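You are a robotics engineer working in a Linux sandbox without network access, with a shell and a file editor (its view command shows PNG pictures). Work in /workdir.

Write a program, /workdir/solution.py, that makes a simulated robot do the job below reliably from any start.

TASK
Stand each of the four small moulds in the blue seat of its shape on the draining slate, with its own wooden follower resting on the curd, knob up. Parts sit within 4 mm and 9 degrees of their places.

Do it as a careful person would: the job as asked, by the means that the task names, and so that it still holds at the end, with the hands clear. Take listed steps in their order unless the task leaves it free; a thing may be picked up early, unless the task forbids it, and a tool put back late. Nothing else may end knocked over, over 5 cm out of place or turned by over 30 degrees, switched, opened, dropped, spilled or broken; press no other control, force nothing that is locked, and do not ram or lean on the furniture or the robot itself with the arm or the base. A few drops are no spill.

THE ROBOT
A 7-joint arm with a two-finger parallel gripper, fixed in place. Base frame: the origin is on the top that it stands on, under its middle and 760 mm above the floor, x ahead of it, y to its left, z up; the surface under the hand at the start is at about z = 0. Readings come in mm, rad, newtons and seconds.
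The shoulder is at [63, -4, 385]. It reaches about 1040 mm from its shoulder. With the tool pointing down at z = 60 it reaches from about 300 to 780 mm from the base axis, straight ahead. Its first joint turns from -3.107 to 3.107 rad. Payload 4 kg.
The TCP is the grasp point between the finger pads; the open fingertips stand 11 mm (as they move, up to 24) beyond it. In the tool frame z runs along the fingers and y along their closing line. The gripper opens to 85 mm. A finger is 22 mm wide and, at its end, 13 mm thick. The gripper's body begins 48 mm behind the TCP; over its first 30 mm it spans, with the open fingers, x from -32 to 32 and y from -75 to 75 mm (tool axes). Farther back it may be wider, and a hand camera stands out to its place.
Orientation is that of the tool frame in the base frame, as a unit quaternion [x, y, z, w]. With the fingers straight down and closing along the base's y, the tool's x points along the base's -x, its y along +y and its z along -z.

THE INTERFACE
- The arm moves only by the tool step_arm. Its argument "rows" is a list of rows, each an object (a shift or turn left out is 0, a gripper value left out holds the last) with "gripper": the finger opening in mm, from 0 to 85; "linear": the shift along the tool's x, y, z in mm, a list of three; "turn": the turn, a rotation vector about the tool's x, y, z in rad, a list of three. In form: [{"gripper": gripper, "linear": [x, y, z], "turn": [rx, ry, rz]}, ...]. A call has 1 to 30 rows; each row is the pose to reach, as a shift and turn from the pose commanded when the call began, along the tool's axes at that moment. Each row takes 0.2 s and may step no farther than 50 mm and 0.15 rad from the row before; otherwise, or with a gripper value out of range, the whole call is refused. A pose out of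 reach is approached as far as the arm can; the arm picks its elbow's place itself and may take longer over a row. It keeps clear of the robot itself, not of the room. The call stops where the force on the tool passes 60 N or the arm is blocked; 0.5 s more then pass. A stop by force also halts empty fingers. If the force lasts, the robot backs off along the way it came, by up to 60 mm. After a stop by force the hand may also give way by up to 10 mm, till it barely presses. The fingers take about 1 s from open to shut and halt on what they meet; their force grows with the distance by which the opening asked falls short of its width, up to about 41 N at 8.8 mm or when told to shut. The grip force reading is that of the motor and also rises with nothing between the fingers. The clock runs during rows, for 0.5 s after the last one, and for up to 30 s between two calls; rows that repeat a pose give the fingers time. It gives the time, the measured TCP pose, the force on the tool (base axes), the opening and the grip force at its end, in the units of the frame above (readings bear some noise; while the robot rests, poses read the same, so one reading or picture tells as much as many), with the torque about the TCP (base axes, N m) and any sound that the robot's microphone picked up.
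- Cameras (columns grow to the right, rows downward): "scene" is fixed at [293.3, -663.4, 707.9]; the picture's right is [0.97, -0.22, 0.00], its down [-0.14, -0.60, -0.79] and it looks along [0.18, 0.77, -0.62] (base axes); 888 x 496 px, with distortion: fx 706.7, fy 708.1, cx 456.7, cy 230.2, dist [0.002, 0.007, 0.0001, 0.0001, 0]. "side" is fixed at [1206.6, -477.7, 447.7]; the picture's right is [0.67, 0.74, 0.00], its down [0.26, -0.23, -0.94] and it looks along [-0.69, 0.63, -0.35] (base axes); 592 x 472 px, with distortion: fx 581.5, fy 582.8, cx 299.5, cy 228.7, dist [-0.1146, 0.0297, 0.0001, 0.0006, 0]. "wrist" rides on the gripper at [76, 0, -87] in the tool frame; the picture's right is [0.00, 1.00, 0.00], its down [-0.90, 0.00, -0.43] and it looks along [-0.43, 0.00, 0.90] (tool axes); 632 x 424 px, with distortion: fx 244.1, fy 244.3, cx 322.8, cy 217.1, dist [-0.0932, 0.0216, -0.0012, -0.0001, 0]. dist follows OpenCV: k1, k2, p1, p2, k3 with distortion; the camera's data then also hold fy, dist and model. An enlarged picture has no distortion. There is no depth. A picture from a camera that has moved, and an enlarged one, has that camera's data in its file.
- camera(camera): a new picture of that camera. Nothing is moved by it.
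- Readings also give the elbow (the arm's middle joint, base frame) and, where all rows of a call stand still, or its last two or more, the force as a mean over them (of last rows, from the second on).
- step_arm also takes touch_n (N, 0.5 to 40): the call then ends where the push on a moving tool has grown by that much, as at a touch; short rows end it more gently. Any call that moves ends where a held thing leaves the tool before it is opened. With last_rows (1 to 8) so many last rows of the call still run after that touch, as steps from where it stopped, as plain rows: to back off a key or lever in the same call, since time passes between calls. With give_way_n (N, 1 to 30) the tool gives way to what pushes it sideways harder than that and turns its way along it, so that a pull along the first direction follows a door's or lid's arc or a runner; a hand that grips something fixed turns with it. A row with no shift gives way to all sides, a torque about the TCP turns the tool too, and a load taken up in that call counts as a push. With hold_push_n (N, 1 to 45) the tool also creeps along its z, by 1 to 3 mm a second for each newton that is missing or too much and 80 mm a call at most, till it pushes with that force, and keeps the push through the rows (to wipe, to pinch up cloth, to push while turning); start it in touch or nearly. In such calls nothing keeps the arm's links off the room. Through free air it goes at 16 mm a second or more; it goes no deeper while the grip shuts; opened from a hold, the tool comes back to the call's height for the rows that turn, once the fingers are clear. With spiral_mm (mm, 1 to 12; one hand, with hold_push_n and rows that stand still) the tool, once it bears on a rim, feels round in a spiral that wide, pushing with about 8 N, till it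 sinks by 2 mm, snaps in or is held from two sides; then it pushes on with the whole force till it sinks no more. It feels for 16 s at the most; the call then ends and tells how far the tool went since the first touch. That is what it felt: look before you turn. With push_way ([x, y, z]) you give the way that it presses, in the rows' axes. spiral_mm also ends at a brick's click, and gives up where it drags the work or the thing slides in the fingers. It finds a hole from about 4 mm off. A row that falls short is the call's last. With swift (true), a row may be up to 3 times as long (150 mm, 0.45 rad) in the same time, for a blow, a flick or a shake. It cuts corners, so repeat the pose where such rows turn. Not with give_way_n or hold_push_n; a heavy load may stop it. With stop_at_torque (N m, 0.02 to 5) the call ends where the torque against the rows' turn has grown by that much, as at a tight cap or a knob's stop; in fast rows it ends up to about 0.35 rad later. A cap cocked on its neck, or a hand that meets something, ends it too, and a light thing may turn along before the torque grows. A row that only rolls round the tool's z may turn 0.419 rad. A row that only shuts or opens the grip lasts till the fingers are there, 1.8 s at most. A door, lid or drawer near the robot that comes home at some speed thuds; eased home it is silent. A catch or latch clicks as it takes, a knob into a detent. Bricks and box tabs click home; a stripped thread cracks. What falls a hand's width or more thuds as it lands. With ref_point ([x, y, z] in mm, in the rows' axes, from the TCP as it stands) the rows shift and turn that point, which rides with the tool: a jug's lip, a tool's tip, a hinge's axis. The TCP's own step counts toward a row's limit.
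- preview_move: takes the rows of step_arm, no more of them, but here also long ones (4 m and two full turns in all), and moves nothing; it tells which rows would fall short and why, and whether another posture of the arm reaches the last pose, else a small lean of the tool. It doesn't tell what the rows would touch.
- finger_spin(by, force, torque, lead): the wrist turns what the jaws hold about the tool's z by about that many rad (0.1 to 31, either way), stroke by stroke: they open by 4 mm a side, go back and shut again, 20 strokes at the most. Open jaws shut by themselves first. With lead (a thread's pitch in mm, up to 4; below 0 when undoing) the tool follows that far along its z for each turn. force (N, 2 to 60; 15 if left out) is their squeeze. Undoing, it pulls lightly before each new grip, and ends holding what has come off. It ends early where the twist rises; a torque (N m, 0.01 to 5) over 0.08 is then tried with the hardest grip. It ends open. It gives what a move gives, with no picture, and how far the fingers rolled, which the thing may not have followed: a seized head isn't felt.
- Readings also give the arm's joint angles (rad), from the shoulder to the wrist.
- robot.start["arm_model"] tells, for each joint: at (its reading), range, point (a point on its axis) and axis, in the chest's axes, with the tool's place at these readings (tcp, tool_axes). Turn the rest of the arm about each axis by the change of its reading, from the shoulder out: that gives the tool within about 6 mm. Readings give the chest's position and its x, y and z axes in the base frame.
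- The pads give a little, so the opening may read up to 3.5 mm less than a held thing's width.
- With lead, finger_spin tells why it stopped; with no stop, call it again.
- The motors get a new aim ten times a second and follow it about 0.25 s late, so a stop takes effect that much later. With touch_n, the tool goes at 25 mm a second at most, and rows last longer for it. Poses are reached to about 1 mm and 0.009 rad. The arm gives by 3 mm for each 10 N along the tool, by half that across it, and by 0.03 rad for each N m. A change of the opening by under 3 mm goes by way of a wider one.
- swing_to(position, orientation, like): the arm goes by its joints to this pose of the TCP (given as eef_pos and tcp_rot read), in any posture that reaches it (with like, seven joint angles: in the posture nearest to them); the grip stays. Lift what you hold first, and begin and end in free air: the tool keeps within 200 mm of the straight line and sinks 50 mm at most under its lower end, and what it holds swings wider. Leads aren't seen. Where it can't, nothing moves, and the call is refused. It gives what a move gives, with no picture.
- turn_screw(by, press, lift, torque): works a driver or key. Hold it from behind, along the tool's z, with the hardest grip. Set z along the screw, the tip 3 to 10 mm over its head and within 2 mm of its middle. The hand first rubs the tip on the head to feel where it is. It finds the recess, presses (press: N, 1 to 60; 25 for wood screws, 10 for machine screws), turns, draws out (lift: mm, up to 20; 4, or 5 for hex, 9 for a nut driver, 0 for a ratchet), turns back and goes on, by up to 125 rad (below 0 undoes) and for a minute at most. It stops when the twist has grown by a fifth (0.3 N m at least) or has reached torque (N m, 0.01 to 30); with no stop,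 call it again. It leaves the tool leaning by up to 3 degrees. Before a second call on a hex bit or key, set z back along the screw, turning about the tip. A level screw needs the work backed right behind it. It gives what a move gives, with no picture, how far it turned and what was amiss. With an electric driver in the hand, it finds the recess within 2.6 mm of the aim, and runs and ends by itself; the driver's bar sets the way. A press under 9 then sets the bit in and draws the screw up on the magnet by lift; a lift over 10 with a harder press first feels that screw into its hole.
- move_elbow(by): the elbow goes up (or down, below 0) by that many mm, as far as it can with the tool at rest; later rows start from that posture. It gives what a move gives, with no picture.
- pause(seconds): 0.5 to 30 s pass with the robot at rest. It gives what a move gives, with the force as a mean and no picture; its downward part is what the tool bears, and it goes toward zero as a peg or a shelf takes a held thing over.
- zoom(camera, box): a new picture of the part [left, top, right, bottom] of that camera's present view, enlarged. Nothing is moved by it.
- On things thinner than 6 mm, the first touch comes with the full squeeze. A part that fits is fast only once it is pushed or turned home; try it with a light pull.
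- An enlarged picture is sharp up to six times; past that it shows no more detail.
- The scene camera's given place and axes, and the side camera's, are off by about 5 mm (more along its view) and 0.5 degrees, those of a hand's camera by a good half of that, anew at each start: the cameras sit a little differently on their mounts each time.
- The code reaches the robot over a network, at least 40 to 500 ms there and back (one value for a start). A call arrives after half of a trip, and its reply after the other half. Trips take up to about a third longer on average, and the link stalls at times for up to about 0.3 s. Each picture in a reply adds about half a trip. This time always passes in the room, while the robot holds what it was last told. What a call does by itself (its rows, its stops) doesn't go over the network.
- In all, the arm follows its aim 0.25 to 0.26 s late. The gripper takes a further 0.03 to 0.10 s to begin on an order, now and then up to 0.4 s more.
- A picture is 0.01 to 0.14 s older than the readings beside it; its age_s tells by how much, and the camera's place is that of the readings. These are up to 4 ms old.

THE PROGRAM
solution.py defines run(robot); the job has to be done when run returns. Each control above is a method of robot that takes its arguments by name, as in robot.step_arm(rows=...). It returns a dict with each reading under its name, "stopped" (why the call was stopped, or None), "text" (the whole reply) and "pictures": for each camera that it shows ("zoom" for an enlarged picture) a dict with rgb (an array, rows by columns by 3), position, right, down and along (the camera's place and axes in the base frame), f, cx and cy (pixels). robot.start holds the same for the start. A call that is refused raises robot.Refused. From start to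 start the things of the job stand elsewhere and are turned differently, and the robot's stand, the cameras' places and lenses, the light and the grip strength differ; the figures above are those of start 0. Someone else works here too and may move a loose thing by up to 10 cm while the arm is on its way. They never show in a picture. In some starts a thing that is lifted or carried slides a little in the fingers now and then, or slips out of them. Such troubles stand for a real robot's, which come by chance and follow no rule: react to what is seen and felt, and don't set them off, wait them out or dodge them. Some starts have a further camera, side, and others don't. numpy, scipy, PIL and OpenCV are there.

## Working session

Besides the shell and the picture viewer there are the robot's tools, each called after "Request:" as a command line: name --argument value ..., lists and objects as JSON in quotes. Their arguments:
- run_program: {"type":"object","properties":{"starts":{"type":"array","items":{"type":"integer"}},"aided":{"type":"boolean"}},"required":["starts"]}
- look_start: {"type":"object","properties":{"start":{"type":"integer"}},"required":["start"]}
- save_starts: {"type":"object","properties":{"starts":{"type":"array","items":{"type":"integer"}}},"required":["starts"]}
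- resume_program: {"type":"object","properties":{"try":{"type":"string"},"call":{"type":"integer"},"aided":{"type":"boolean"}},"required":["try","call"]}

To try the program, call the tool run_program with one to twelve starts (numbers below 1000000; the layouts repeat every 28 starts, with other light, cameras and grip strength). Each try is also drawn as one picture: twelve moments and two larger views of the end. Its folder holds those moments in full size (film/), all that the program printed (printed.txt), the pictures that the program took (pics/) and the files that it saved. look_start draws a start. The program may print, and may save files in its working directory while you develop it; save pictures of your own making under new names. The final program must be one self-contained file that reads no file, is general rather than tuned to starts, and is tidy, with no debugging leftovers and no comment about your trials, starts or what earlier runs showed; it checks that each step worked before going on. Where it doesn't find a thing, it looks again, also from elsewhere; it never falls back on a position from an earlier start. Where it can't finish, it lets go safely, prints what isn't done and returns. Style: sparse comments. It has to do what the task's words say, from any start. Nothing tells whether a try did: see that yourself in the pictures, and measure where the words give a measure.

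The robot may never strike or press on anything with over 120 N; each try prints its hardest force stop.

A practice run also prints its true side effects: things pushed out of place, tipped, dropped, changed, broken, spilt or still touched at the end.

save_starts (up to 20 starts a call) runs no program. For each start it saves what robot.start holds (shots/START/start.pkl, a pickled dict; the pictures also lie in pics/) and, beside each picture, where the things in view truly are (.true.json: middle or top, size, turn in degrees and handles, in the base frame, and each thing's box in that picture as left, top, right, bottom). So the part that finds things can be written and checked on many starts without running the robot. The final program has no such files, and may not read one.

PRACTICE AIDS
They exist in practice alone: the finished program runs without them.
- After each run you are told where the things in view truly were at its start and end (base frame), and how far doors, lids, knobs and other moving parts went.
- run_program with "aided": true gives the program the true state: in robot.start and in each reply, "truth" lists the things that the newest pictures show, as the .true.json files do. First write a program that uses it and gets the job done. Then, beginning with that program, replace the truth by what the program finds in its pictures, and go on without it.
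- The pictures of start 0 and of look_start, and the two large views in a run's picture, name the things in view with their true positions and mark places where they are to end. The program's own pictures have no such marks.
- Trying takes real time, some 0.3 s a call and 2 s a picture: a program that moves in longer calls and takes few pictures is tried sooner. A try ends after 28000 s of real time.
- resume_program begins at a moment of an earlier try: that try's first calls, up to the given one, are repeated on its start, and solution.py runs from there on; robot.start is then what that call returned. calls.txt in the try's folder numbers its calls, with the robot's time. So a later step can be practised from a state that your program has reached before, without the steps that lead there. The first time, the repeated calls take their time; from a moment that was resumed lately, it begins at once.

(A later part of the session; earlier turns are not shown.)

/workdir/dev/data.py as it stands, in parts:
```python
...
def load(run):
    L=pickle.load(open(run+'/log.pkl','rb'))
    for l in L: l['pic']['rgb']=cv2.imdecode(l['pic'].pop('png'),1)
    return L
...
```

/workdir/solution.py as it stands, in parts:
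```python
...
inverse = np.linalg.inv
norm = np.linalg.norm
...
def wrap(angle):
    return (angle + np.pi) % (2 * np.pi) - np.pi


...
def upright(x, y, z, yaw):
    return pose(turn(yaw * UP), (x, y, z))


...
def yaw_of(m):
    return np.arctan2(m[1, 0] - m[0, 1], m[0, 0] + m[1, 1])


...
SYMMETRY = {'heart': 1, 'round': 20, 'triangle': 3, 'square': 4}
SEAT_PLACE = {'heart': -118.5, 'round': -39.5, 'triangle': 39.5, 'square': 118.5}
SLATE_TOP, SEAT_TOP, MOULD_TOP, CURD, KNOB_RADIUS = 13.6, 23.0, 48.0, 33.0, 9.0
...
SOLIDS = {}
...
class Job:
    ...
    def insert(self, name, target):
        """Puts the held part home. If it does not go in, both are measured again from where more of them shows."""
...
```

Request:
run_program --starts '[1009,1011,1012,1016,1018,1019,1020,1024,1026,1030,1031,1034]'

```text
start 1009: the program ran to its end; ended at 285 s after 172 calls; force stops 0; side effects: none; picture: runs/019_start1009/film.png
truly, at the start (base frame, mm): heart mould middle [485.0, 388.0, 24.0], turned 164.0 degrees; heart follower middle [461.0, 565.0, 20.0], turned 167.0 degrees; round mould middle [396.0, 445.0, 24.0], turned 130.0 degrees; round follower middle [594.0, 346.0, 20.0], turned -155.0 degrees; triangle mould middle [546.0, 469.0, 24.0], turned -50.0 degrees; triangle follower middle [340.0, 546.0, 20.0], turned -56.0 degrees; square mould middle [759.0, 197.0, 24.0], turned -140.0 degrees; square follower middle [361.0, 383.0, 20.0], turned -46.0 degrees; measuring jug middle [544.0, -50.0, 73.0], turned -25.0 degrees; draining slate middle [532.0, 186.0, 12.0], turned 135.0 degrees; kitchen scale middle [375.0, 78.0, 9.0], turned 135.0 degrees; ladle middle [746.0, -202.0, 44.0], turned 137.0 degrees; kitchen scale tare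 button middle [397.0, 177.0, 19.0], slid to -0.0 (shut 0.0, open 2.0); ricotta basket middle [435.0, -180.0, 36.0], turned 135.0 degrees; dial thermometer middle [280.0, -204.0, 6.0], turned -125.0 degrees; ricotta basket middle [346.0, -276.0, 36.0], turned 152.0 degrees
truly, at the end (base frame, mm): heart mould middle [619.0, 104.0, 38.0], turned 135.0 degrees; heart follower middle [620.0, 105.0, 67.0], turned 136.0 degrees; round mould middle [560.0, 158.0, 38.0], turned 63.0 degrees; round follower middle [560.0, 159.0, 67.0], turned -171.0 degrees; triangle mould middle [509.0, 214.0, 38.0], turned -105.0 degrees; triangle follower middle [510.0, 214.0, 67.0], turned -105.0 degrees; square mould middle [449.0, 270.0, 38.0], turned 135.0 degrees; square follower middle [450.0, 270.0, 67.0], turned -46.0 degrees; measuring jug middle [544.0, -50.0, 73.0], turned -25.0 degrees; draining slate middle [532.0, 186.0, 12.0], turned 135.0 degrees; kitchen scale tare button middle [397.0, 177.0, 19.0], slid to -0.0 (shut 0.0, open 2.0); kitchen scale middle [375.0, 78.0, 9.0], turned 135.0 degrees; ladle middle [746.0, -202.0, 44.0], turned 137.0 degrees; ricotta basket middle [435.0, -180.0, 36.0], turned 135.0 degrees; dial thermometer middle [280.0, -204.0, 6.0], turned -125.0 degrees; wooden board middle [215.0, 220.0, 15.0], turned 151.0 degrees
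truly, parts that move: kitchen scale tare button slides from 0 (shut) to 2 (open) mm: -0 at the start, -0 to -0 on the way, -0 at the end
All moulds and followers are in place.

start 1011: the program ran to its end; ended at 311 s after 176 calls; force stops 0; side effects: none; picture: runs/019_start1011/film.png
truly, at the start (base frame, mm): heart mould middle [248.0, -353.0, 24.0], turned 12.0 degrees; heart follower middle [340.0, -244.0, 20.0], turned -138.0 degrees; round mould middle [114.0, -262.0, 24.0], turned 162.0 degrees; round follower middle [508.0, -416.0, 20.0], turned 156.0 degrees; triangle mould middle [422.0, -469.0, 24.0], turned 116.0 degrees; triangle follower middle [522.0, -587.0, 20.0], turned 12.0 degrees; square mould middle [393.0, -336.0, 24.0], turned 158.0 degrees; square follower middle [577.0, -488.0, 20.0], turned -43.0 degrees
truly, at the end (base frame, mm): heart mould middle [441.0, -639.0, 38.0], turned 135.0 degrees; heart follower middle [440.0, -640.0, 67.0], turned 135.0 degrees; round mould middle [384.0, -585.0, 38.0], turned 171.0 degrees; round follower middle [384.0, -585.0, 67.0], turned 135.0 degrees; triangle mould middle [325.0, -532.0, 38.0], turned 135.0 degrees; triangle follower middle [326.0, -526.0, 67.0], turned 15.0 degrees; square mould middle [272.0, -472.0, 38.0], turned 135.0 degrees; square follower middle [272.0, -473.0, 67.0], turned -45.0 degrees; draining slate middle [356.0, -557.0, 12.0], turned 135.0 degrees; kitchen scale tare button middle [220.0, -565.0, 19.0], slid to -0.0 (shut 0.0, open 2.0); kitchen scale middle [198.0, -665.0, 9.0], turned 135.0 degrees; measuring jug middle [368.0, -792.0, 73.0], turned -25.0 degrees; wooden board middle [39.0, -522.0, 15.0], turned 151.0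 degrees
truly, parts that move: kitchen scale tare button slides from 0 (shut) to 2 (open) mm: -0 at the start, -0 to -0 on the way, -0 at the end
All moulds and followers are in place.

start 1012: the program ran to its end; ended at 308 s after 184 calls; force stops 0; side effects: none; picture: runs/019_start1012/film.png
truly, at the start (base frame, mm): heart mould middle [473.0, 455.0, 24.0], turned 77.0 degrees; heart follower middle [595.0, 396.0, 20.0], turned 39.0 degrees; round mould middle [325.0, 469.0, 24.0], turned 154.0 degrees; round follower middle [743.0, 161.0, 20.0], turned 150.0 degrees; triangle mould middle [660.0, 217.0, 24.0], turned 60.0 degrees; triangle follower middle [395.0, 583.0, 20.0], turned 114.0 degrees; square mould middle [561.0, 324.0, 24.0], turned 148.0 degrees; square follower middle [384.0, 373.0, 20.0], turned 148.0 degrees; kitchen scale tare button middle [397.0, 177.0, 19.0], slid to -0.0 (shut 0.0, open 2.0); kitchen scale middle [375.0, 78.0, 9.0], turned 135.0 degrees; draining slate middle [532.0, 186.0, 12.0], turned 135.0 degrees; measuring jug middle [544.0, -50.0, 73.0], turned -25.0 degrees; wooden board middle [215.0, 220.0, 15.0], turned 151.0 degrees; dial thermometer middle [280.0, -204.0, 6.0], turned -125.0 degrees; ricotta basket middle [435.0, -180.0, 36.0], turned 135.0 degrees
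truly, at the end (base frame, mm): heart mould middle [619.0, 105.0, 38.0], turned 135.0 degrees; heart follower middle [619.0, 105.0, 67.0], turned 134.0 degrees; round mould middle [561.0, 159.0, 38.0], turned 76.0 degrees; round follower middle [561.0, 159.0, 67.0], turned 157.0 degrees; triangle mould middle [502.0, 212.0, 38.0], turned 136.0 degrees; triangle follower middle [502.0, 212.0, 67.0], turned 136.0 degrees; square mould middle [449.0, 270.0, 38.0], turned 135.0 degrees; square follower middle [449.0, 271.0, 67.0], turned 134.0 degrees; measuring jug middle [544.0, -50.0, 73.0], turned -25.0 degrees; draining slate middle [532.0, 186.0, 12.0], turned 135.0 degrees; kitchen scale tare button middle [397.0, 177.0, 19.0], slid to -0.0 (shut 0.0, open 2.0); kitchen scale middle [375.0, 78.0, 9.0], turned 135.0 degrees; ladle middle [746.0, -202.0, 44.0], turned 137.0 degrees; ricotta basket middle [435.0, -180.0, 36.0], turned 135.0 degrees; dial thermometer middle [280.0, -204.0, 6.0], turned -125.0 degrees; wooden board middle [215.0, 220.0, 15.0], turned 151.0 degrees
truly, parts that move: kitchen scale tare button slides from 0 (shut) to 2 (open) mm: -0 at the start, -0 to -0 on the way, -0 at the end
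round mould: it has been moved
round mould: it is not where it was
round mould: it slipped out of the fingers
All moulds and followers are in place.

start 1016: the program ran to its end; ended at 330 s after 193 calls; force stops 0; side effects: none; picture: runs/019_start1016/film.png
truly, at the start (base frame, mm): heart mould middle [386.0, 385.0, 24.0], turned -68.0 degrees; heart follower middle [313.0, 501.0, 20.0], turned 46.0 degrees; round mould middle [617.0, 294.0, 24.0], turned 27.0 degrees; round follower middle [758.0, 249.0, 20.0], turned -57.0 degrees; triangle mould middle [713.0, 173.0, 24.0], turned -177.0 degrees; triangle follower middle [580.0, 390.0, 20.0], turned -101.0 degrees; square mould middle [531.0, 333.0, 24.0], turned 141.0 degrees; square follower middle [477.0, 416.0, 20.0], turned -75.0 degrees; measuring jug middle [544.0, -50.0, 73.0], turned -25.0 degrees; draining slate middle [532.0, 186.0, 12.0], turned 135.0 degrees; kitchen scale tare button middle [397.0, 177.0, 19.0], slid to -0.0 (shut 0.0, open 2.0); kitchen scale middle [375.0, 78.0, 9.0], turned 135.0 degrees; ladle middle [746.0, -202.0, 44.0], turned 137.0 degrees; ricotta basket middle [435.0, -180.0, 36.0], turned 135.0 degrees
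truly, at the end (base frame, mm): heart mould middle [617.0, 104.0, 38.0], turned 135.0 degrees; heart follower middle [617.0, 105.0, 67.0], turned 135.0 degrees; round mould middle [560.0, 159.0, 38.0], turned 9.0 degrees; round follower middle [561.0, 159.0, 67.0], turned -113.0 degrees; triangle mould middle [500.0, 212.0, 38.0], turned 135.0 degrees; triangle follower middle [508.0, 214.0, 67.0], turned -106.0 degrees; square mould middle [449.0, 271.0, 38.0], turned 135.0 degrees; square follower middle [449.0, 271.0, 67.0], turned -45.0 degrees; measuring jug middle [544.0, -50.0, 73.0], turned -25.0 degrees; draining slate middle [532.0, 186.0, 12.0], turned 135.0 degrees; kitchen scale tare button middle [397.0, 177.0, 19.0], slid to -0.0 (shut 0.0, open 2.0); kitchen scale middle [375.0, 78.0, 9.0], turned 135.0 degrees; ladle middle [746.0, -202.0, 44.0], turned 137.0 degrees; ricotta basket middle [435.0, -180.0, 36.0], turned 135.0 degrees; dial thermometer middle [280.0, -204.0, 6.0], turned -125.0 degrees; wooden board middle [215.0, 220.0, 15.0], turned 151.0 degrees
truly, parts that move: kitchen scale tare button slides from 0 (shut) to 2 (open) mm: -0 at the start, -0 to -0 on the way, -0 at the end
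triangle mould: it is not where it was
heart mould: it slipped out of the fingers
All moulds and followers are in place.

start 1018: the program ran to its end; ended at 331 s after 167 calls; force stops 0; side effects: none; picture: runs/019_start1018/film.png
truly, at the start (base frame, mm): heart mould middle [369.0, 415.0, 24.0], turned 171.0 degrees; heart follower middle [469.0, 392.0, 20.0], turned -33.0 degrees; round mould middle [268.0, 485.0, 24.0], turned 61.0 degrees; round follower middle [624.0, 262.0, 20.0], turned -130.0 degrees; triangle mould middle [737.0, 182.0, 24.0], turned 166.0 degrees; triangle follower middle [654.0, 344.0, 20.0], turned -163.0 degrees; square mould middle [538.0, 507.0, 24.0], turned -49.0 degrees; square follower middle [532.0, 315.0, 20.0], turned 164.0 degrees; measuring jug middle [544.0, -49.0, 73.0], turned -25.0 degrees; ricotta basket middle [435.0, -180.0, 36.0], turned 135.0 degrees; ladle middle [746.0, -202.0, 44.0], turned 137.0 degrees; dial thermometer middle [280.0, -204.0, 6.0], turned -125.0 degrees; kitchen scale middle [375.0, 78.0, 9.0], turned 135.0 degrees; ricotta basket middle [346.0, -276.0, 36.0], turned 152.0 degrees; colander middle [552.0, -368.0, 63.0], turned 155.0 degrees; draining slate middle [532.0, 186.0, 12.0], turned 135.0 degrees
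truly, at the end (base frame, mm): heart mould middle [619.0, 105.0, 38.0], turned 135.0 degrees; heart follower middle [619.0, 104.0, 67.0], turned 134.0 degrees; round mould middle [559.0, 158.0, 38.0], turned 9.0 degrees; round follower middle [559.0, 157.0, 67.0], turned -135.0 degrees; triangle mould middle [501.0, 211.0, 38.0], turned 135.0 degrees; triangle follower middle [502.0, 211.0, 67.0], turned 135.0 degrees; square mould middle [448.0, 270.0, 38.0], turned -135.0 degrees; square follower middle [448.0, 270.0, 67.0], turned 136.0 degrees; measuring jug middle [544.0, -49.0, 73.0], turned -25.0 degrees; draining slate middle [532.0, 186.0, 12.0], turned 135.0 degrees; kitchen scale tare button middle [397.0, 177.0, 19.0], slid to -0.0 (shut 0.0, open 2.0); kitchen scale middle [375.0, 78.0, 9.0], turned 135.0 degrees; ladle middle [746.0, -202.0, 44.0], turned 137.0 degrees; ricotta basket middle [435.0, -180.0, 36.0], turned 135.0 degrees; dial thermometer middle [280.0, -204.0, 6.0], turned -125.0 degrees; wooden board middle [215.0, 220.0, 15.0], turned 151.0 degrees
truly, parts that move: kitchen scale tare button slides from 0 (shut) to 2 (open) mm: -0 at the start, -0 to -0 on the way, -0 at the end
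All moulds and followers are in place.

start 1019: the program ran to its end; ended at 277 s after 172 calls; force stops 0; side effects: none; picture: runs/019_start1019/film.png
truly, at the start (base frame, mm): heart mould middle [415.0, 3.0, 24.0], turned 31.0 degrees; heart follower middle [305.0, 45.0, 20.0], turned 140.0 degrees; round mould middle [297.0, -66.0, 24.0], turned 137.0 degrees; round follower middle [396.0, -97.0, 20.0], turned 27.0 degrees; triangle mould middle [682.0, -30.0, 24.0], turned -62.0 degrees; triangle follower middle [519.0, 72.0, 20.0], turned 18.0 degrees; square mould middle [516.0, -18.0, 24.0], turned -4.0 degrees; square follower middle [416.0, 95.0, 20.0], turned -83.0 degrees; kitchen scale tare button middle [555.0, -244.0, 19.0], slid to -0.0 (shut 0.0, open 2.0); kitchen scale middle [610.0, -330.0, 9.0], turned 180.0 degrees; draining slate middle [645.0, -142.0, 12.0], turned -180.0 degrees; wooden board middle [397.0, -342.0, 15.0], turned -164.0 degrees; measuring jug middle [820.0, -300.0, 73.0], turned 20.0 degrees; dial thermometer middle [742.0, -596.0, 6.0], turned -80.0 degrees; ricotta basket middle [835.0, -470.0, 36.0], turned 180.0 degrees; dough scraper middle [218.0, -461.0, 9.0], turned 177.0 degrees
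truly, at the end (base frame, mm): heart mould middle [764.0, -139.0, 38.0], turned 180.0 degrees; heart follower middle [764.0, -138.0, 67.0], turned 180.0 degrees; round mould middle [685.0, -143.0, 38.0], turned -108.0 degrees; round follower middle [686.0, -143.0, 67.0], turned 35.0 degrees; triangle mould middle [609.0, -141.0, 38.0], turned -60.0 degrees; triangle follower middle [609.0, -141.0, 67.0], turned -61.0 degrees; square mould middle [526.0, -142.0, 38.0], turned 0.0 degrees; square follower middle [526.0, -141.0, 67.0], turned -89.0 degrees; draining slate middle [645.0, -142.0, 12.0], turned 180.0 degrees; kitchen scale tare button middle [555.0, -244.0, 19.0], slid to -0.0 (shut 0.0, open 2.0); kitchen scale middle [610.0, -330.0, 9.0], turned 180.0 degrees; measuring jug middle [820.0, -300.0, 73.0], turned 20.0 degrees; wooden board middle [397.0, -342.0, 15.0], turned -164.0 degrees
truly, parts that move: kitchen scale tare button slides from 0 (shut) to 2 (open) mm: -0 at the start, -0 to -0 on the way, -0 at the end
All moulds and followers are in place.

start 1020: the program ran to its end; ended at 376 s after 195 calls; force stops 0; side effects: none; picture: runs/019_start1020/film.png
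truly, at the start (base frame, mm): heart mould middle [488.0, 64.0, 24.0], turned 118.0 degrees; heart follower middle [358.0, 128.0, 20.0], turned 14.0 degrees; round mould middle [693.0, 105.0, 24.0], turned -24.0 degrees; round follower middle [777.0, 29.0, 20.0], turned 106.0 degrees; triangle mould middle [910.0, -37.0, 24.0], turned 62.0 degrees; triangle follower middle [466.0, -72.0, 20.0], turned 68.0 degrees; square mould middle [605.0, 36.0, 24.0], turned 81.0 degrees; square follower middle [299.0, 34.0, 20.0], turned -86.0 degrees; wooden board middle [446.0, -292.0, 15.0], turned -164.0 degrees; dough scraper middle [268.0, -411.0, 9.0], turned 177.0 degrees; kitchen scale tare button middle [605.0, -194.0, 19.0], slid to -0.0 (shut 0.0, open 2.0); paper cup of salt middle [153.0, -281.0, 40.0], turned -80.0 degrees; dough scraper middle [226.0, -427.0, 6.0], turned -1.0 degrees; kitchen scale middle [660.0, -280.0, 9.0], turned 180.0 degrees; draining slate middle [695.0, -92.0, 12.0], turned 180.0 degrees
truly, at the end (base frame, mm): heart mould middle [813.0, -90.0, 38.0], turned 179.0 degrees; heart follower middle [814.0, -90.0, 67.0], turned -180.0 degrees; round mould middle [735.0, -92.0, 38.0], turned -108.0 degrees; round follower middle [736.0, -92.0, 67.0], turned 102.0 degrees; triangle mould middle [652.0, -90.0, 38.0], turned 60.0 degrees; triangle follower middle [653.0, -91.0, 67.0], turned 60.0 degrees; square mould middle [577.0, -93.0, 38.0], turned 90.0 degrees; square follower middle [578.0, -93.0, 67.0], turned -91.0 degrees; draining slate middle [695.0, -92.0, 12.0], turned 180.0 degrees; kitchen scale tare button middle [605.0, -194.0, 19.0], slid to -0.0 (shut 0.0, open 2.0); kitchen scale middle [660.0, -280.0, 9.0], turned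 180.0 degrees; measuring jug middle [870.0, -250.0, 73.0], turned 20.0 degrees; wooden board middle [446.0, -292.0, 15.0], turned -164.0 degrees
truly, parts that move: kitchen scale tare button slides from 0 (shut) to 2 (open) mm: -0 at the start, -0 to -0 on the way, -0 at the end
round mould: it slipped out of the fingers
heart mould: it slipped out of the fingers
All moulds and followers are in place.

start 1024: the program ran to its end; ended at 373 s after 186 calls; force stops 0; side effects: none; picture: runs/019_start1024/film.png
truly, at the start (base frame, mm): heart mould middle [466.0, -67.0, 24.0], turned 89.0 degrees; heart follower middle [636.0, 51.0, 20.0], turned -100.0 degrees; round mould middle [453.0, 20.0, 24.0], turned 176.0 degrees; round follower middle [831.0, 99.0, 20.0], turned -19.0 degrees; triangle mould middle [738.0, 36.0, 24.0], turned 158.0 degrees; triangle follower middle [881.0, 2.0, 20.0], turned -20.0 degrees; square mould middle [343.0, 39.0, 24.0], turned -86.0 degrees; square follower middle [534.0, 26.0, 20.0], turned -149.0 degrees; kitchen scale tare button middle [655.0, -194.0, 19.0], slid to -0.0 (shut 0.0, open 2.0); wooden board middle [496.0, -292.0, 15.0], turned -164.0 degrees; kitchen scale middle [710.0, -280.0, 9.0], turned 180.0 degrees; draining slate middle [745.0, -92.0, 12.0], turned 180.0 degrees
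truly, at the end (base frame, mm): heart mould middle [863.0, -89.0, 38.0], turned -179.0 degrees; heart follower middle [863.0, -88.0, 67.0], turned -179.0 degrees; round mould middle [784.0, -93.0, 38.0], turned 144.0 degrees; round follower middle [784.0, -93.0, 67.0], turned -39.0 degrees; triangle mould middle [705.0, -97.0, 38.0], turned 180.0 degrees; triangle follower middle [710.0, -90.0, 67.0], turned -60.0 degrees; square mould middle [627.0, -92.0, 38.0], turned -90.0 degrees; square follower middle [627.0, -93.0, 67.0], turned 179.0 degrees; kitchen scale tare button middle [655.0, -194.0, 19.0], slid to -0.0 (shut 0.0, open 2.0); draining slate middle [745.0, -92.0, 12.0], turned 180.0 degrees; kitchen scale middle [710.0, -280.0, 9.0], turned 180.0 degrees; measuring jug middle [920.0, -250.0, 73.0], turned 20.0 degrees; wooden board middle [496.0, -292.0, 15.0], turned -164.0 degrees
truly, parts that move: kitchen scale tare button slides from 0 (shut) to 2 (open) mm: -0 at the start, -0 to -0 on the way, -0 at the end
heart follower: it is not where it was
All moulds and followers are in place.

start 1026: the program ran to its end; ended at 302 s after 170 calls; force stops 0; side effects: none; picture: runs/019_start1026/film.png
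truly, at the start (base frame, mm): heart mould middle [464.0, 407.0, 24.0], turned 176.0 degrees; heart follower middle [344.0, 600.0, 20.0], turned 131.0 degrees; round mould middle [354.0, 417.0, 24.0], turned -45.0 degrees; round follower middle [762.0, 267.0, 20.0], turned -5.0 degrees; triangle mould middle [633.0, 273.0, 24.0], turned 29.0 degrees; triangle follower middle [578.0, 417.0, 20.0], turned -56.0 degrees; square mould middle [544.0, 329.0, 24.0], turned -69.0 degrees; square follower middle [314.0, 518.0, 20.0], turned 56.0 degrees; measuring jug middle [544.0, -49.0, 73.0], turned -25.0 degrees; kitchen scale middle [375.0, 78.0, 9.0], turned 135.0 degrees; draining slate middle [532.0, 186.0, 12.0], turned 135.0 degrees; kitchen scale tare button middle [397.0, 177.0, 19.0], slid to -0.0 (shut 0.0, open 2.0); ricotta basket middle [435.0, -180.0, 36.0], turned 135.0 degrees; ladle middle [746.0, -202.0, 44.0], turned 137.0 degrees; dial thermometer middle [280.0, -204.0, 6.0], turned -125.0 degrees
truly, at the end (base frame, mm): heart mould middle [619.0, 104.0, 38.0], turned 135.0 degrees; heart follower middle [619.0, 104.0, 67.0], turned 136.0 degrees; round mould middle [561.0, 159.0, 38.0], turned -118.0 degrees; round follower middle [562.0, 159.0, 67.0], turned -50.0 degrees; triangle mould middle [501.0, 211.0, 38.0], turned 135.0 degrees; triangle follower middle [509.0, 212.0, 67.0], turned -105.0 degrees; square mould middle [449.0, 270.0, 38.0], turned -45.0 degrees; square follower middle [449.0, 270.0, 67.0], turned 46.0 degrees; measuring jug middle [544.0, -49.0, 73.0], turned -25.0 degrees; draining slate middle [532.0, 186.0, 12.0], turned 135.0 degrees; kitchen scale tare button middle [397.0, 177.0, 19.0], slid to -0.0 (shut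 0.0, open 2.0); kitchen scale middle [375.0, 78.0, 9.0], turned 135.0 degrees; ladle middle [746.0, -202.0, 44.0], turned 137.0 degrees; ricotta basket middle [435.0, -180.0, 36.0], turned 135.0 degrees; dial thermometer middle [280.0, -204.0, 6.0], turned -125.0 degrees; wooden board middle [215.0, 220.0, 15.0], turned 151.0 degrees
truly, parts that move: kitchen scale tare button slides from 0 (shut) to 2 (open) mm: -0 at the start, -0 to -0 on the way, -0 at the end
All moulds and followers are in place.

start 1030: the program ran to its end; ended at 354 s after 182 calls; force stops 0; side effects: none; picture: runs/019_start1030/film.png
truly, at the start (base frame, mm): heart mould middle [343.0, -96.0, 24.0], turned 16.0 degrees; heart follower middle [457.0, -77.0, 20.0], turned -40.0 degrees; round mould middle [384.0, 5.0, 24.0], turned -79.0 degrees; round follower middle [730.0, 67.0, 20.0], turned -171.0 degrees; triangle mould middle [789.0, -38.0, 24.0], turned -12.0 degrees; triangle follower middle [605.0, 67.0, 20.0], turned -62.0 degrees; square mould middle [654.0, -23.0, 24.0], turned 170.0 degrees; square follower middle [471.0, 88.0, 20.0], turned 79.0 degrees
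truly, at the end (base frame, mm): heart mould middle [813.0, -139.0, 38.0], turned -179.0 degrees; heart follower middle [814.0, -140.0, 67.0], turned -179.0 degrees; round mould middle [735.0, -142.0, 38.0], turned -180.0 degrees; round follower middle [736.0, -143.0, 67.0], turned 161.0 degrees; triangle mould middle [659.0, -140.0, 38.0], turned -60.0 degrees; triangle follower middle [659.0, -140.0, 67.0], turned -60.0 degrees; square mould middle [577.0, -143.0, 38.0], turned -180.0 degrees; square follower middle [577.0, -144.0, 67.0], turned 91.0 degrees; draining slate middle [695.0, -142.0, 12.0], turned 180.0 degrees; kitchen scale tare button middle [605.0, -244.0, 19.0], slid to -0.0 (shut 0.0, open 2.0); kitchen scale middle [660.0, -330.0, 9.0], turned 180.0 degrees; measuring jug middle [870.0, -300.0, 73.0], turned 20.0 degrees; wooden board middle [446.0, -342.0, 15.0], turned -164.0 degrees
truly, parts that move: kitchen scale tare button slides from 0 (shut) to 2 (open) mm: -0 at the start, -0 to -0 on the way, -0 at the end
square mould: it is not where it was
All moulds and followers are in place.

start 1031: the program ran to its end; ended at 387 s after 195 calls; force stops 0; side effects: none; picture: runs/019_start1031/film.png
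truly, at the start (base frame, mm): heart mould middle [338.0, -71.0, 24.0], turned 102.0 degrees; heart follower middle [577.0, 122.0, 20.0], turned -18.0 degrees; round mould middle [429.0, -15.0, 24.0], turned -100.0 degrees; round follower middle [697.0, 11.0, 20.0], turned -21.0 degrees; triangle mould middle [594.0, 28.0, 24.0], turned 180.0 degrees; triangle follower middle [470.0, 92.0, 20.0], turned -20.0 degrees; square mould middle [299.0, 50.0, 24.0], turned -169.0 degrees; square follower middle [722.0, 83.0, 20.0], turned -84.0 degrees; kitchen scale tare button middle [555.0, -194.0, 19.0], slid to -0.0 (shut 0.0, open 2.0); draining slate middle [645.0, -92.0, 12.0], turned 180.0 degrees; kitchen scale middle [610.0, -280.0, 9.0], turned 180.0 degrees; wooden board middle [396.0, -292.0, 15.0], turned -164.0 degrees; measuring jug middle [820.0, -250.0, 73.0], turned 20.0 degrees
truly, at the end (base frame, mm): heart mould middle [764.0, -90.0, 38.0], turned 180.0 degrees; heart follower middle [764.0, -90.0, 67.0], turned 179.0 degrees; round mould middle [684.0, -92.0, 38.0], turned -88.0 degrees; round follower middle [683.0, -92.0, 67.0], turned -36.0 degrees; triangle mould middle [605.0, -97.0, 38.0], turned 180.0 degrees; triangle follower middle [608.0, -90.0, 67.0], turned -60.0 degrees; square mould middle [527.0, -93.0, 38.0], turned 180.0 degrees; square follower middle [528.0, -93.0, 67.0], turned -90.0 degrees; draining slate middle [645.0, -92.0, 12.0], turned 180.0 degrees; kitchen scale tare button middle [555.0, -194.0, 19.0], slid to -0.0 (shut 0.0, open 2.0); kitchen scale middle [610.0, -280.0, 9.0], turned 180.0 degrees; measuring jug middle [820.0, -250.0, 73.0], turned 20.0 degrees; wooden board middle [396.0, -292.0, 15.0],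 turned -164.0 degrees
truly, parts that move: kitchen scale tare button slides from 0 (shut) to 2 (open) mm: -0 at the start, -0 to -0 on the way, -0 at the end
heart follower: it slipped out of the fingers
All moulds and followers are in place.

start 1034: the program ran to its end; ended at 387 s after 208 calls; force stops 0; side effects: none; picture: runs/019_start1034/film.png
truly, at the start (base frame, mm): heart mould middle [477.0, -51.0, 24.0], turned 21.0 degrees; heart follower middle [379.0, 77.0, 20.0], turned 74.0 degrees; round mould middle [296.0, 93.0, 24.0], turned 115.0 degrees; round follower middle [666.0, 123.0, 20.0], turned 1.0 degrees; triangle mould middle [568.0, 0.0, 24.0], turned -174.0 degrees; triangle follower middle [348.0, -55.0, 20.0], turned 104.0 degrees; square mould middle [702.0, 44.0, 24.0], turned -44.0 degrees; square follower middle [514.0, 107.0, 20.0], turned -12.0 degrees
truly, at the end (base frame, mm): heart mould middle [814.0, -89.0, 38.0], turned -180.0 degrees; heart follower middle [815.0, -88.0, 67.0], turned -179.0 degrees; round mould middle [735.0, -91.0, 38.0], turned -18.0 degrees; round follower middle [735.0, -92.0, 67.0], turned -19.0 degrees; triangle mould middle [656.0, -96.0, 38.0], turned -180.0 degrees; triangle follower middle [653.0, -89.0, 67.0], turned 61.0 degrees; square mould middle [576.0, -92.0, 38.0], turned -90.0 degrees; square follower middle [576.0, -93.0, 67.0], turned 0.0 degrees; draining slate middle [695.0, -92.0, 12.0], turned -180.0 degrees; kitchen scale tare button middle [605.0, -194.0, 19.0], slid to -0.0 (shut 0.0, open 2.0); kitchen scale middle [660.0, -280.0, 9.0], turned 180.0 degrees; measuring jug middle [870.0, -250.0, 73.0], turned 20.0 degrees; wooden board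 middle [447.0, -292.0, 15.0], turned -164.0 degrees
truly, parts that move: kitchen scale tare button slides from 0 (shut) to 2 (open) mm: -0 at the start, -0 to -0 on the way, -0 at the end
heart mould: it slipped out of the fingers
All moulds and followers are in place.
```

View /workdir/runs/019_start1024/film.png

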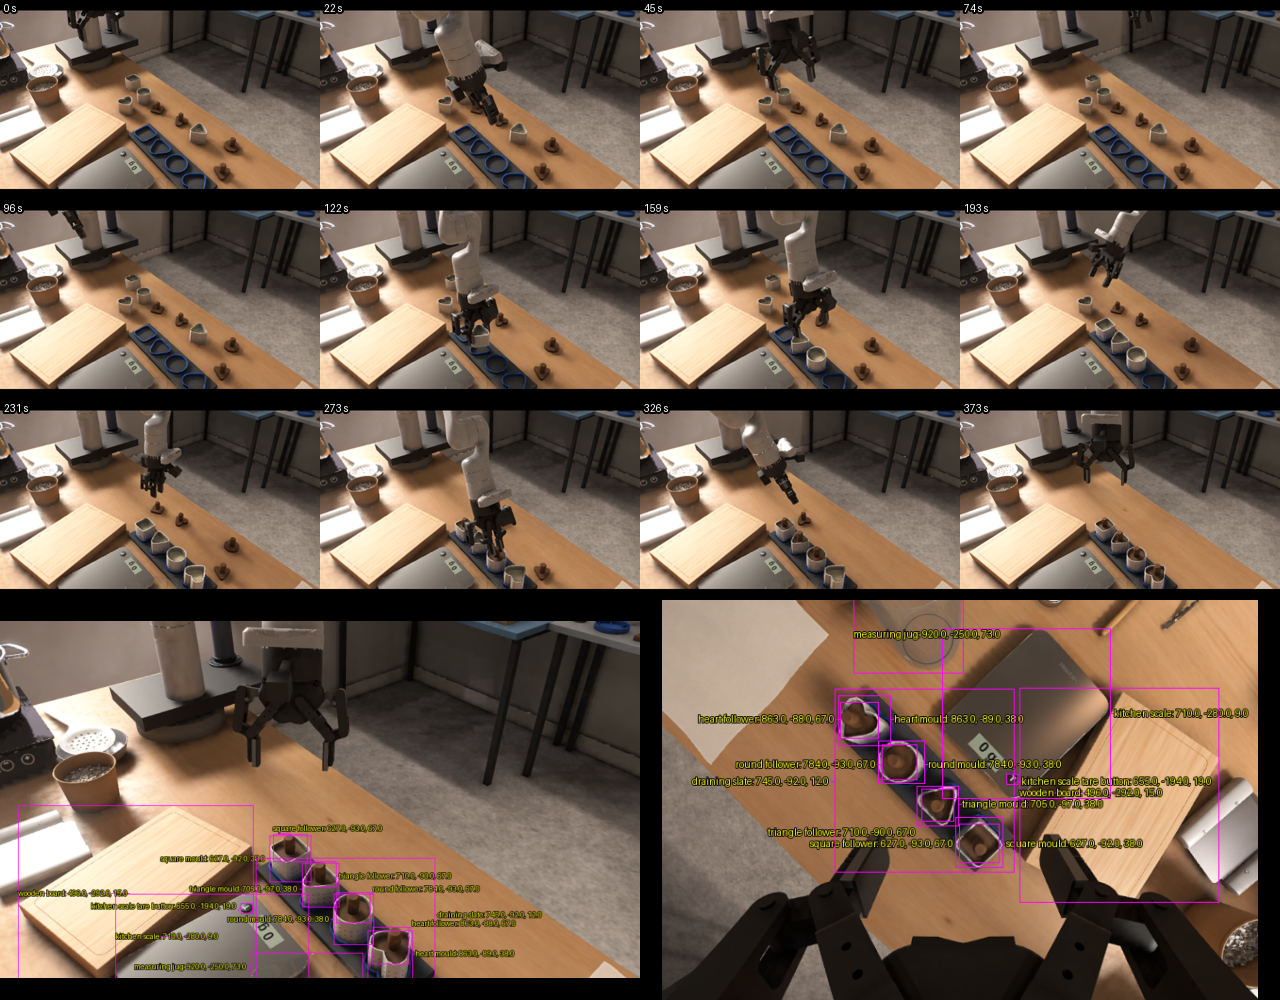

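```bash
cd /workdir && ls runs/019_start1024 runs/019_start1024/film; cat runs/019_start1024/printed.txt; cmp runs/019_start1024/solution.py solution.py && echo same; ls shots | head -30; python3 - <<'EOF'
import json,glob
f=sorted(glob.glob('/workdir/shots/*/pics/*scene*.true.json'))[0]
print(f); 
for t in json.load(open(f)):
    if 'triangle' in t['name'] or 'slate' in t['name']: print(t)
EOF
```

```text
runs/019_start1024:
calls.txt
film
film.png
pics
printed.txt
solution.py

runs/019_start1024/film:
00_0s.png
01_22s.png
02_45s.png
03_74s.png
04_96s.png
05_122s.png
06_159s.png
07_193s.png
08_231s.png
09_273s.png
10_326s.png
11_373s.png
heart follower: it is not where it was
All moulds and followers are in place.
same
0
1
10
11
12
13
14
15
16
17
18
19
2
20
21
22
23
24
25
26
27
3
4
5
6
7
8
9
/workdir/shots/0/pics/000_scene.true.jsonTraceback (most recent call last):
  File "<stdin>", line 5, in <module>
TypeError: string indices must be integers, not 'str'
```

```bash
cd /workdir && cat > dev/measure.py <<'EOF'
import sys; sys.path.insert(0,'/workdir')
from solution import *
# line: start, slate x y yaw, then x y z yaw for hm hf rm rf tm tf sm sf
worst=[0,0]
for line in open(sys.argv[1]):
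    v=[float(x) for x in line.split()]; slate=upright(v[1],v[2],0,np.radians(v[3])); out=[]
    for k,name in enumerate(SOLIDS):
        x,y,z,yaw=v[4+4*k:8+4*k]; w=upright(x,y,z,np.radians(yaw))@upright(*-SOLIDS[name].middle,0)
        m=inverse(slate@upright(SEAT_PLACE[name[0]],0,SLATE_TOP+(CURD if name[1]=='follower' else 0),0))@w
        n=SYMMETRY[name[0]]; a=abs(np.degrees(wrap(n*yaw_of(m))/n)) if n<10 else 0
        out.append((norm(m[:3,3]),a))
    d,a=np.max(out,0); worst=np.maximum(worst,(d,a)); print(int(v[0]),'worst %.1f mm %.0f deg'%(d,a),np.round([o[0] for o in out],1))
print(worst)
EOF
cat > dev/end019.txt <<'EOF'
1009 532 186 135 619 104 38 135 620 105 67 136 560 158 38 63 560 159 67 -171 509 214 38 -105 510 214 67 -105 449 270 38 135 450 270 67 -46
1011 356 -557 135 441 -639 38 135 440 -640 67 135 384 -585 38 171 384 -585 67 135 325 -532 38 135 326 -526 67 15 272 -472 38 135 272 -473 67 -45
1012 532 186 135 619 105 38 135 619 105 67 134 561 159 38 76 561 159 67 157 502 212 38 136 502 212 67 136 449 270 38 135 449 271 67 134
1016 532 186 135 617 104 38 135 617 105 67 135 560 159 38 9 561 159 67 -113 500 212 38 135 508 214 67 -106 449 271 38 135 449 271 67 -45
1018 532 186 135 619 105 38 135 619 104 67 134 559 158 38 9 559 157 67 -135 501 211 38 135 502 211 67 135 448 270 38 -135 448 270 67 136
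1019 645 -142 180 764 -139 38 180 764 -138 67 180 685 -143 38 -108 686 -143 67 35 609 -141 38 -60 609 -141 67 -61 526 -142 38 0 526 -141 67 -89
1020 695 -92 180 813 -90 38 179 814 -90 67 -180 735 -92 38 -108 736 -92 67 102 652 -90 38 60 653 -91 67 60 577 -93 38 90 578 -93 67 -91
1024 745 -92 180 863 -89 38 -179 863 -88 67 -179 784 -93 38 144 784 -93 67 -39 705 -97 38 180 710 -90 67 -60 627 -92 38 -90 627 -93 67 179
1026 532 186 135 619 104 38 135 619 104 67 136 561 159 38 -118 562 159 67 -50 501 211 38 135 509 212 67 -105 449 270 38 -45 449 270 67 46
1030 695 -142 180 813 -139 38 -179 814 -140 67 -179 735 -142 38 -180 736 -143 67 161 659 -140 38 -60 659 -140 67 -60 577 -143 38 -180 577 -144 67 91
1031 645 -92 180 764 -90 38 180 764 -90 67 179 684 -92 38 -88 683 -92 67 -36 605 -97 38 180 608 -90 67 -60 527 -93 38 180 528 -93 67 -90
1034 695 -92 180 814 -89 38 -180 815 -88 67 -179 735 -91 38 -18 735 -92 67 -19 656 -96 38 -180 653 -89 67 61 576 -92 38 -90 576 -93 67 0
EOF
python3 dev/measure.py dev/end019.txt; python3 - <<'EOF'
import cv2,glob,numpy as np
ims=[cv2.imread(f)[600:1000,660:1260] for f in sorted(glob.glob('/workdir/runs/019_*/film.png'))]
ims=[cv2.resize(i,(480,320),interpolation=cv2.INTER_AREA) for i in ims]
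cv2.imwrite('/workdir/dev/ends.png',np.vstack([np.hstack(ims[i:i+4]) for i in range(0,12,4)]))
EOF
```

```text
1009 worst 2.9 mm 1 deg [1.5 2.9 0.4 1.2 1.4 2.2 0.9 2. ]
1011 worst 1.8 mm 0 deg [0.7 1.8 0.4 0.8 0.4 1.7 1.3 0.8]
1012 worst 2.1 mm 1 deg [1.8 2.1 1.5 1.6 1.6 1.7 0.9 1.6]
1016 worst 1.6 mm 1 deg [0.7 1.4 1.  1.6 1.6 1.5 1.5 1.6]
1018 worst 1.8 mm 1 deg [1.8 1.7 1.  1.6 0.4 1.3 0.5 0.8]
1019 worst 2.0 mm 1 deg [0.8 1.9 1.2 2.  1.3 1.4 0.6 1.3]
1020 worst 2.0 mm 1 deg [0.9 1.  0.6 1.7 0.5 1.9 1.2 2. ]
1024 worst 1.9 mm 1 deg [0.8 1.9 1.2 1.3 0.9 1.  0.6 1.3]
1026 worst 2.4 mm 1 deg [1.5 1.8 1.5 2.4 0.4 1.3 0.9 1.1]
1030 worst 2.2 mm 1 deg [0.8 1.  0.6 2.  0.5 0.8 1.2 2.2]
1031 worst 2.0 mm 1 deg [0.8 0.9 0.6 1.7 0.9 1.5 1.2 2. ]
1034 worst 2.4 mm 1 deg [0.8 2.4 1.2 0.9 0.7 1.8 0.6 1.3]
[2.9080791 1.       ]
```

View /workdir/dev/ends.png

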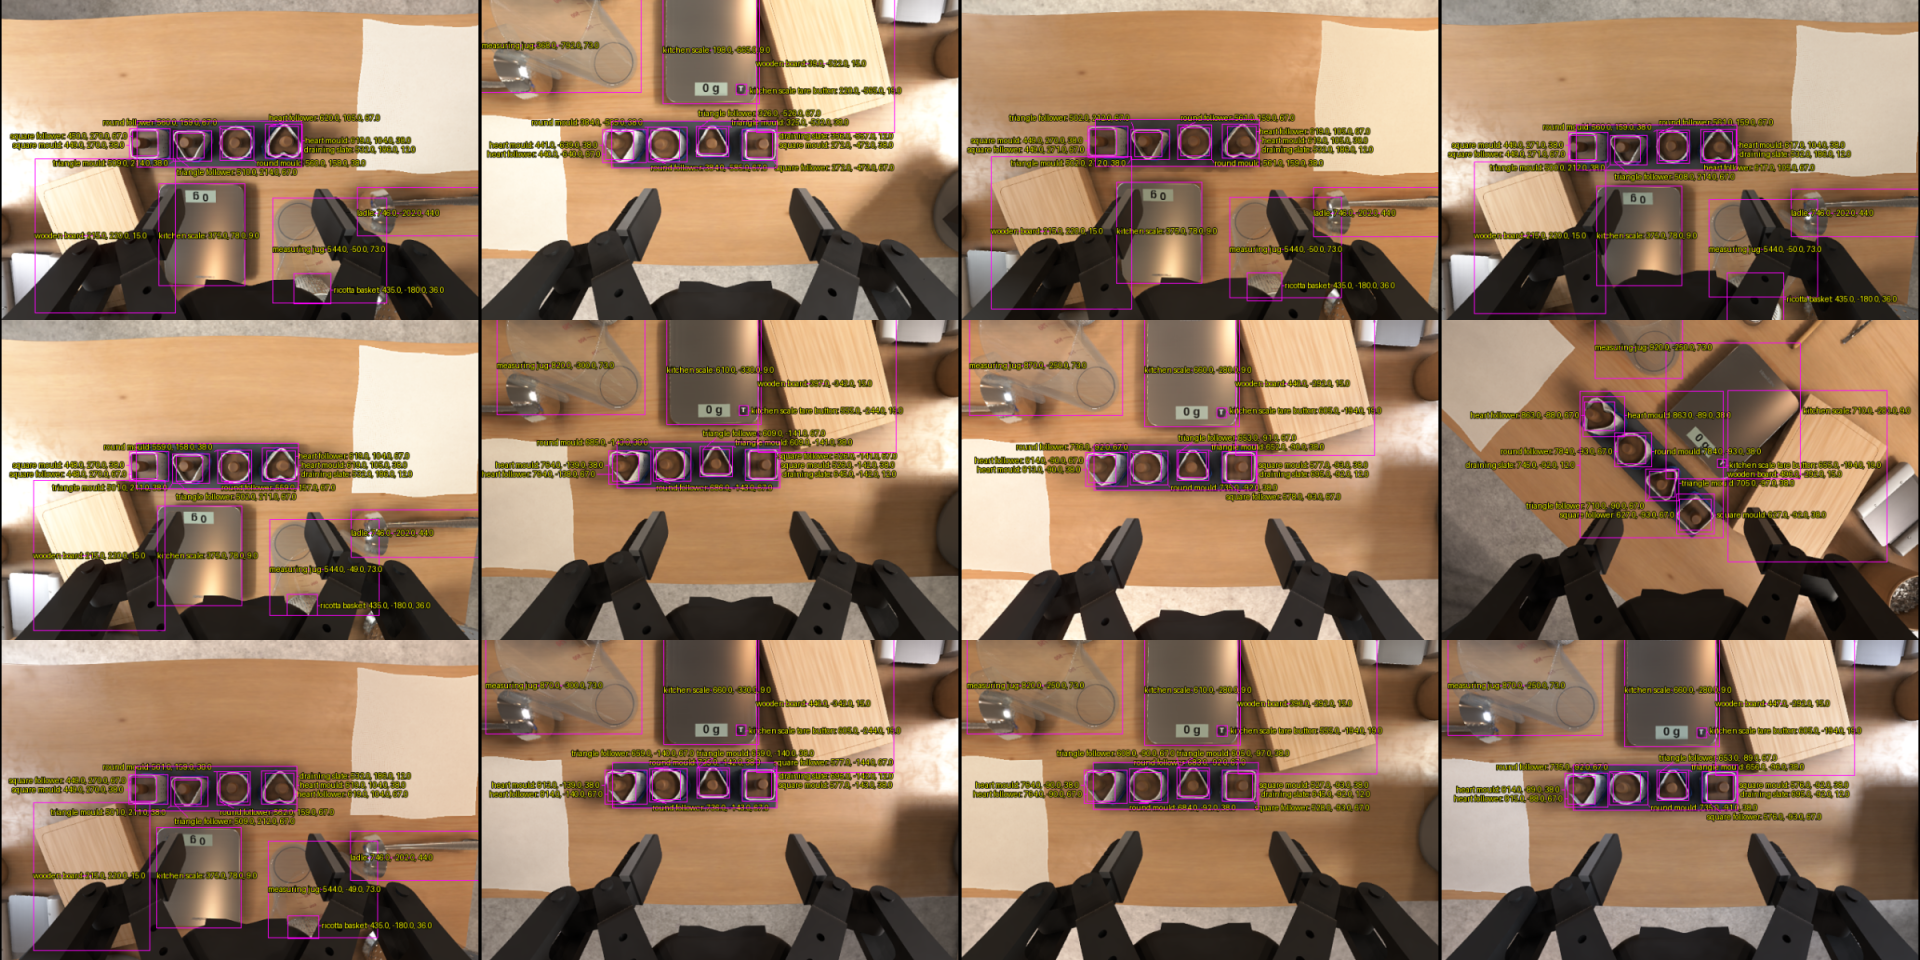

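```bash
cd /workdir && wc -l solution.py && md5sum solution.py && python3 -c "import ast;ast.parse(open('solution.py').read());print('ok')" && grep -nE "open\(|pickle|truth|imwrite|\.save\(" solution.py; ls; cat dev/end019.txt | head -30
```

```text
1541 solution.py
045f1718361a7e1ae7dbfb15db136d3e  solution.py
ok
dev
pics
runs
shots
solution.py
src
start0
1009 532 186 135 619 104 38 135 620 105 67 136 560 158 38 63 560 159 67 -171 509 214 38 -105 510 214 67 -105 449 270 38 135 450 270 67 -46
1011 356 -557 135 441 -639 38 135 440 -640 67 135 384 -585 38 171 384 -585 67 135 325 -532 38 135 326 -526 67 15 272 -472 38 135 272 -473 67 -45
1012 532 186 135 619 105 38 135 619 105 67 134 561 159 38 76 561 159 67 157 502 212 38 136 502 212 67 136 449 270 38 135 449 271 67 134
1016 532 186 135 617 104 38 135 617 105 67 135 560 159 38 9 561 159 67 -113 500 212 38 135 508 214 67 -106 449 271 38 135 449 271 67 -45
1018 532 186 135 619 105 38 135 619 104 67 134 559 158 38 9 559 157 67 -135 501 211 38 135 502 211 67 135 448 270 38 -135 448 270 67 136
1019 645 -142 180 764 -139 38 180 764 -138 67 180 685 -143 38 -108 686 -143 67 35 609 -141 38 -60 609 -141 67 -61 526 -142 38 0 526 -141 67 -89
1020 695 -92 180 813 -90 38 179 814 -90 67 -180 735 -92 38 -108 736 -92 67 102 652 -90 38 60 653 -91 67 60 577 -93 38 90 578 -93 67 -91
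1024 745 -92 180 863 -89 38 -179 863 -88 67 -179 784 -93 38 144 784 -93 67 -39 705 -97 38 180 710 -90 67 -60 627 -92 38 -90 627 -93 67 179
1026 532 186 135 619 104 38 135 619 104 67 136 561 159 38 -118 562 159 67 -50 501 211 38 135 509 212 67 -105 449 270 38 -45 449 270 67 46
1030 695 -142 180 813 -139 38 -179 814 -140 67 -179 735 -142 38 -180 736 -143 67 161 659 -140 38 -60 659 -140 67 -60 577 -143 38 -180 577 -144 67 91
1031 645 -92 180 764 -90 38 180 764 -90 67 179 684 -92 38 -88 683 -92 67 -36 605 -97 38 180 608 -90 67 -60 527 -93 38 180 528 -93 67 -90
1034 695 -92 180 814 -89 38 -180 815 -88 67 -179 735 -91 38 -18 735 -92 67 -19 656 -96 38 -180 653 -89 67 61 576 -92 38 -90 576 -93 67 0
```

```bash
cd /workdir && cat dev/measure.py && python3 dev/measure.py dev/end019.txt 2>&1 | tail -30; ls runs | tail -15
```

```text
import sys; sys.path.insert(0,'/workdir')
from solution import *
# line: start, slate x y yaw, then x y z yaw for hm hf rm rf tm tf sm sf
worst=[0,0]
for line in open(sys.argv[1]):
    v=[float(x) for x in line.split()]; slate=upright(v[1],v[2],0,np.radians(v[3])); out=[]
    for k,name in enumerate(SOLIDS):
        x,y,z,yaw=v[4+4*k:8+4*k]; w=upright(x,y,z,np.radians(yaw))@upright(*-SOLIDS[name].middle,0)
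        m=inverse(slate@upright(SEAT_PLACE[name[0]],0,SLATE_TOP+(CURD if name[1]=='follower' else 0),0))@w
        n=SYMMETRY[name[0]]; a=abs(np.degrees(wrap(n*yaw_of(m))/n)) if n<10 else 0
        out.append((norm(m[:3,3]),a))
    d,a=np.max(out,0); worst=np.maximum(worst,(d,a)); print(int(v[0]),'worst %.1f mm %.0f deg'%(d,a),np.round([o[0] for o in out],1))
print(worst)
1009 worst 2.9 mm 1 deg [1.5 2.9 0.4 1.2 1.4 2.2 0.9 2. ]
1011 worst 1.8 mm 0 deg [0.7 1.8 0.4 0.8 0.4 1.7 1.3 0.8]
1012 worst 2.1 mm 1 deg [1.8 2.1 1.5 1.6 1.6 1.7 0.9 1.6]
1016 worst 1.6 mm 1 deg [0.7 1.4 1.  1.6 1.6 1.5 1.5 1.6]
1018 worst 1.8 mm 1 deg [1.8 1.7 1.  1.6 0.4 1.3 0.5 0.8]
1019 worst 2.0 mm 1 deg [0.8 1.9 1.2 2.  1.3 1.4 0.6 1.3]
1020 worst 2.0 mm 1 deg [0.9 1.  0.6 1.7 0.5 1.9 1.2 2. ]
1024 worst 1.9 mm 1 deg [0.8 1.9 1.2 1.3 0.9 1.  0.6 1.3]
1026 worst 2.4 mm 1 deg [1.5 1.8 1.5 2.4 0.4 1.3 0.9 1.1]
1030 worst 2.2 mm 1 deg [0.8 1.  0.6 2.  0.5 0.8 1.2 2.2]
1031 worst 2.0 mm 1 deg [0.8 0.9 0.6 1.7 0.9 1.5 1.2 2. ]
1034 worst 2.4 mm 1 deg [0.8 2.4 1.2 0.9 0.7 1.8 0.6 1.3]
[2.9080791 1.       ]
018_start76
018_start77
018_start80
019_start1009
019_start1011
019_start1012
019_start1016
019_start1018
019_start1019
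019_start1020
019_start1024
019_start1026
019_start1030
019_start1031
019_start1034
```

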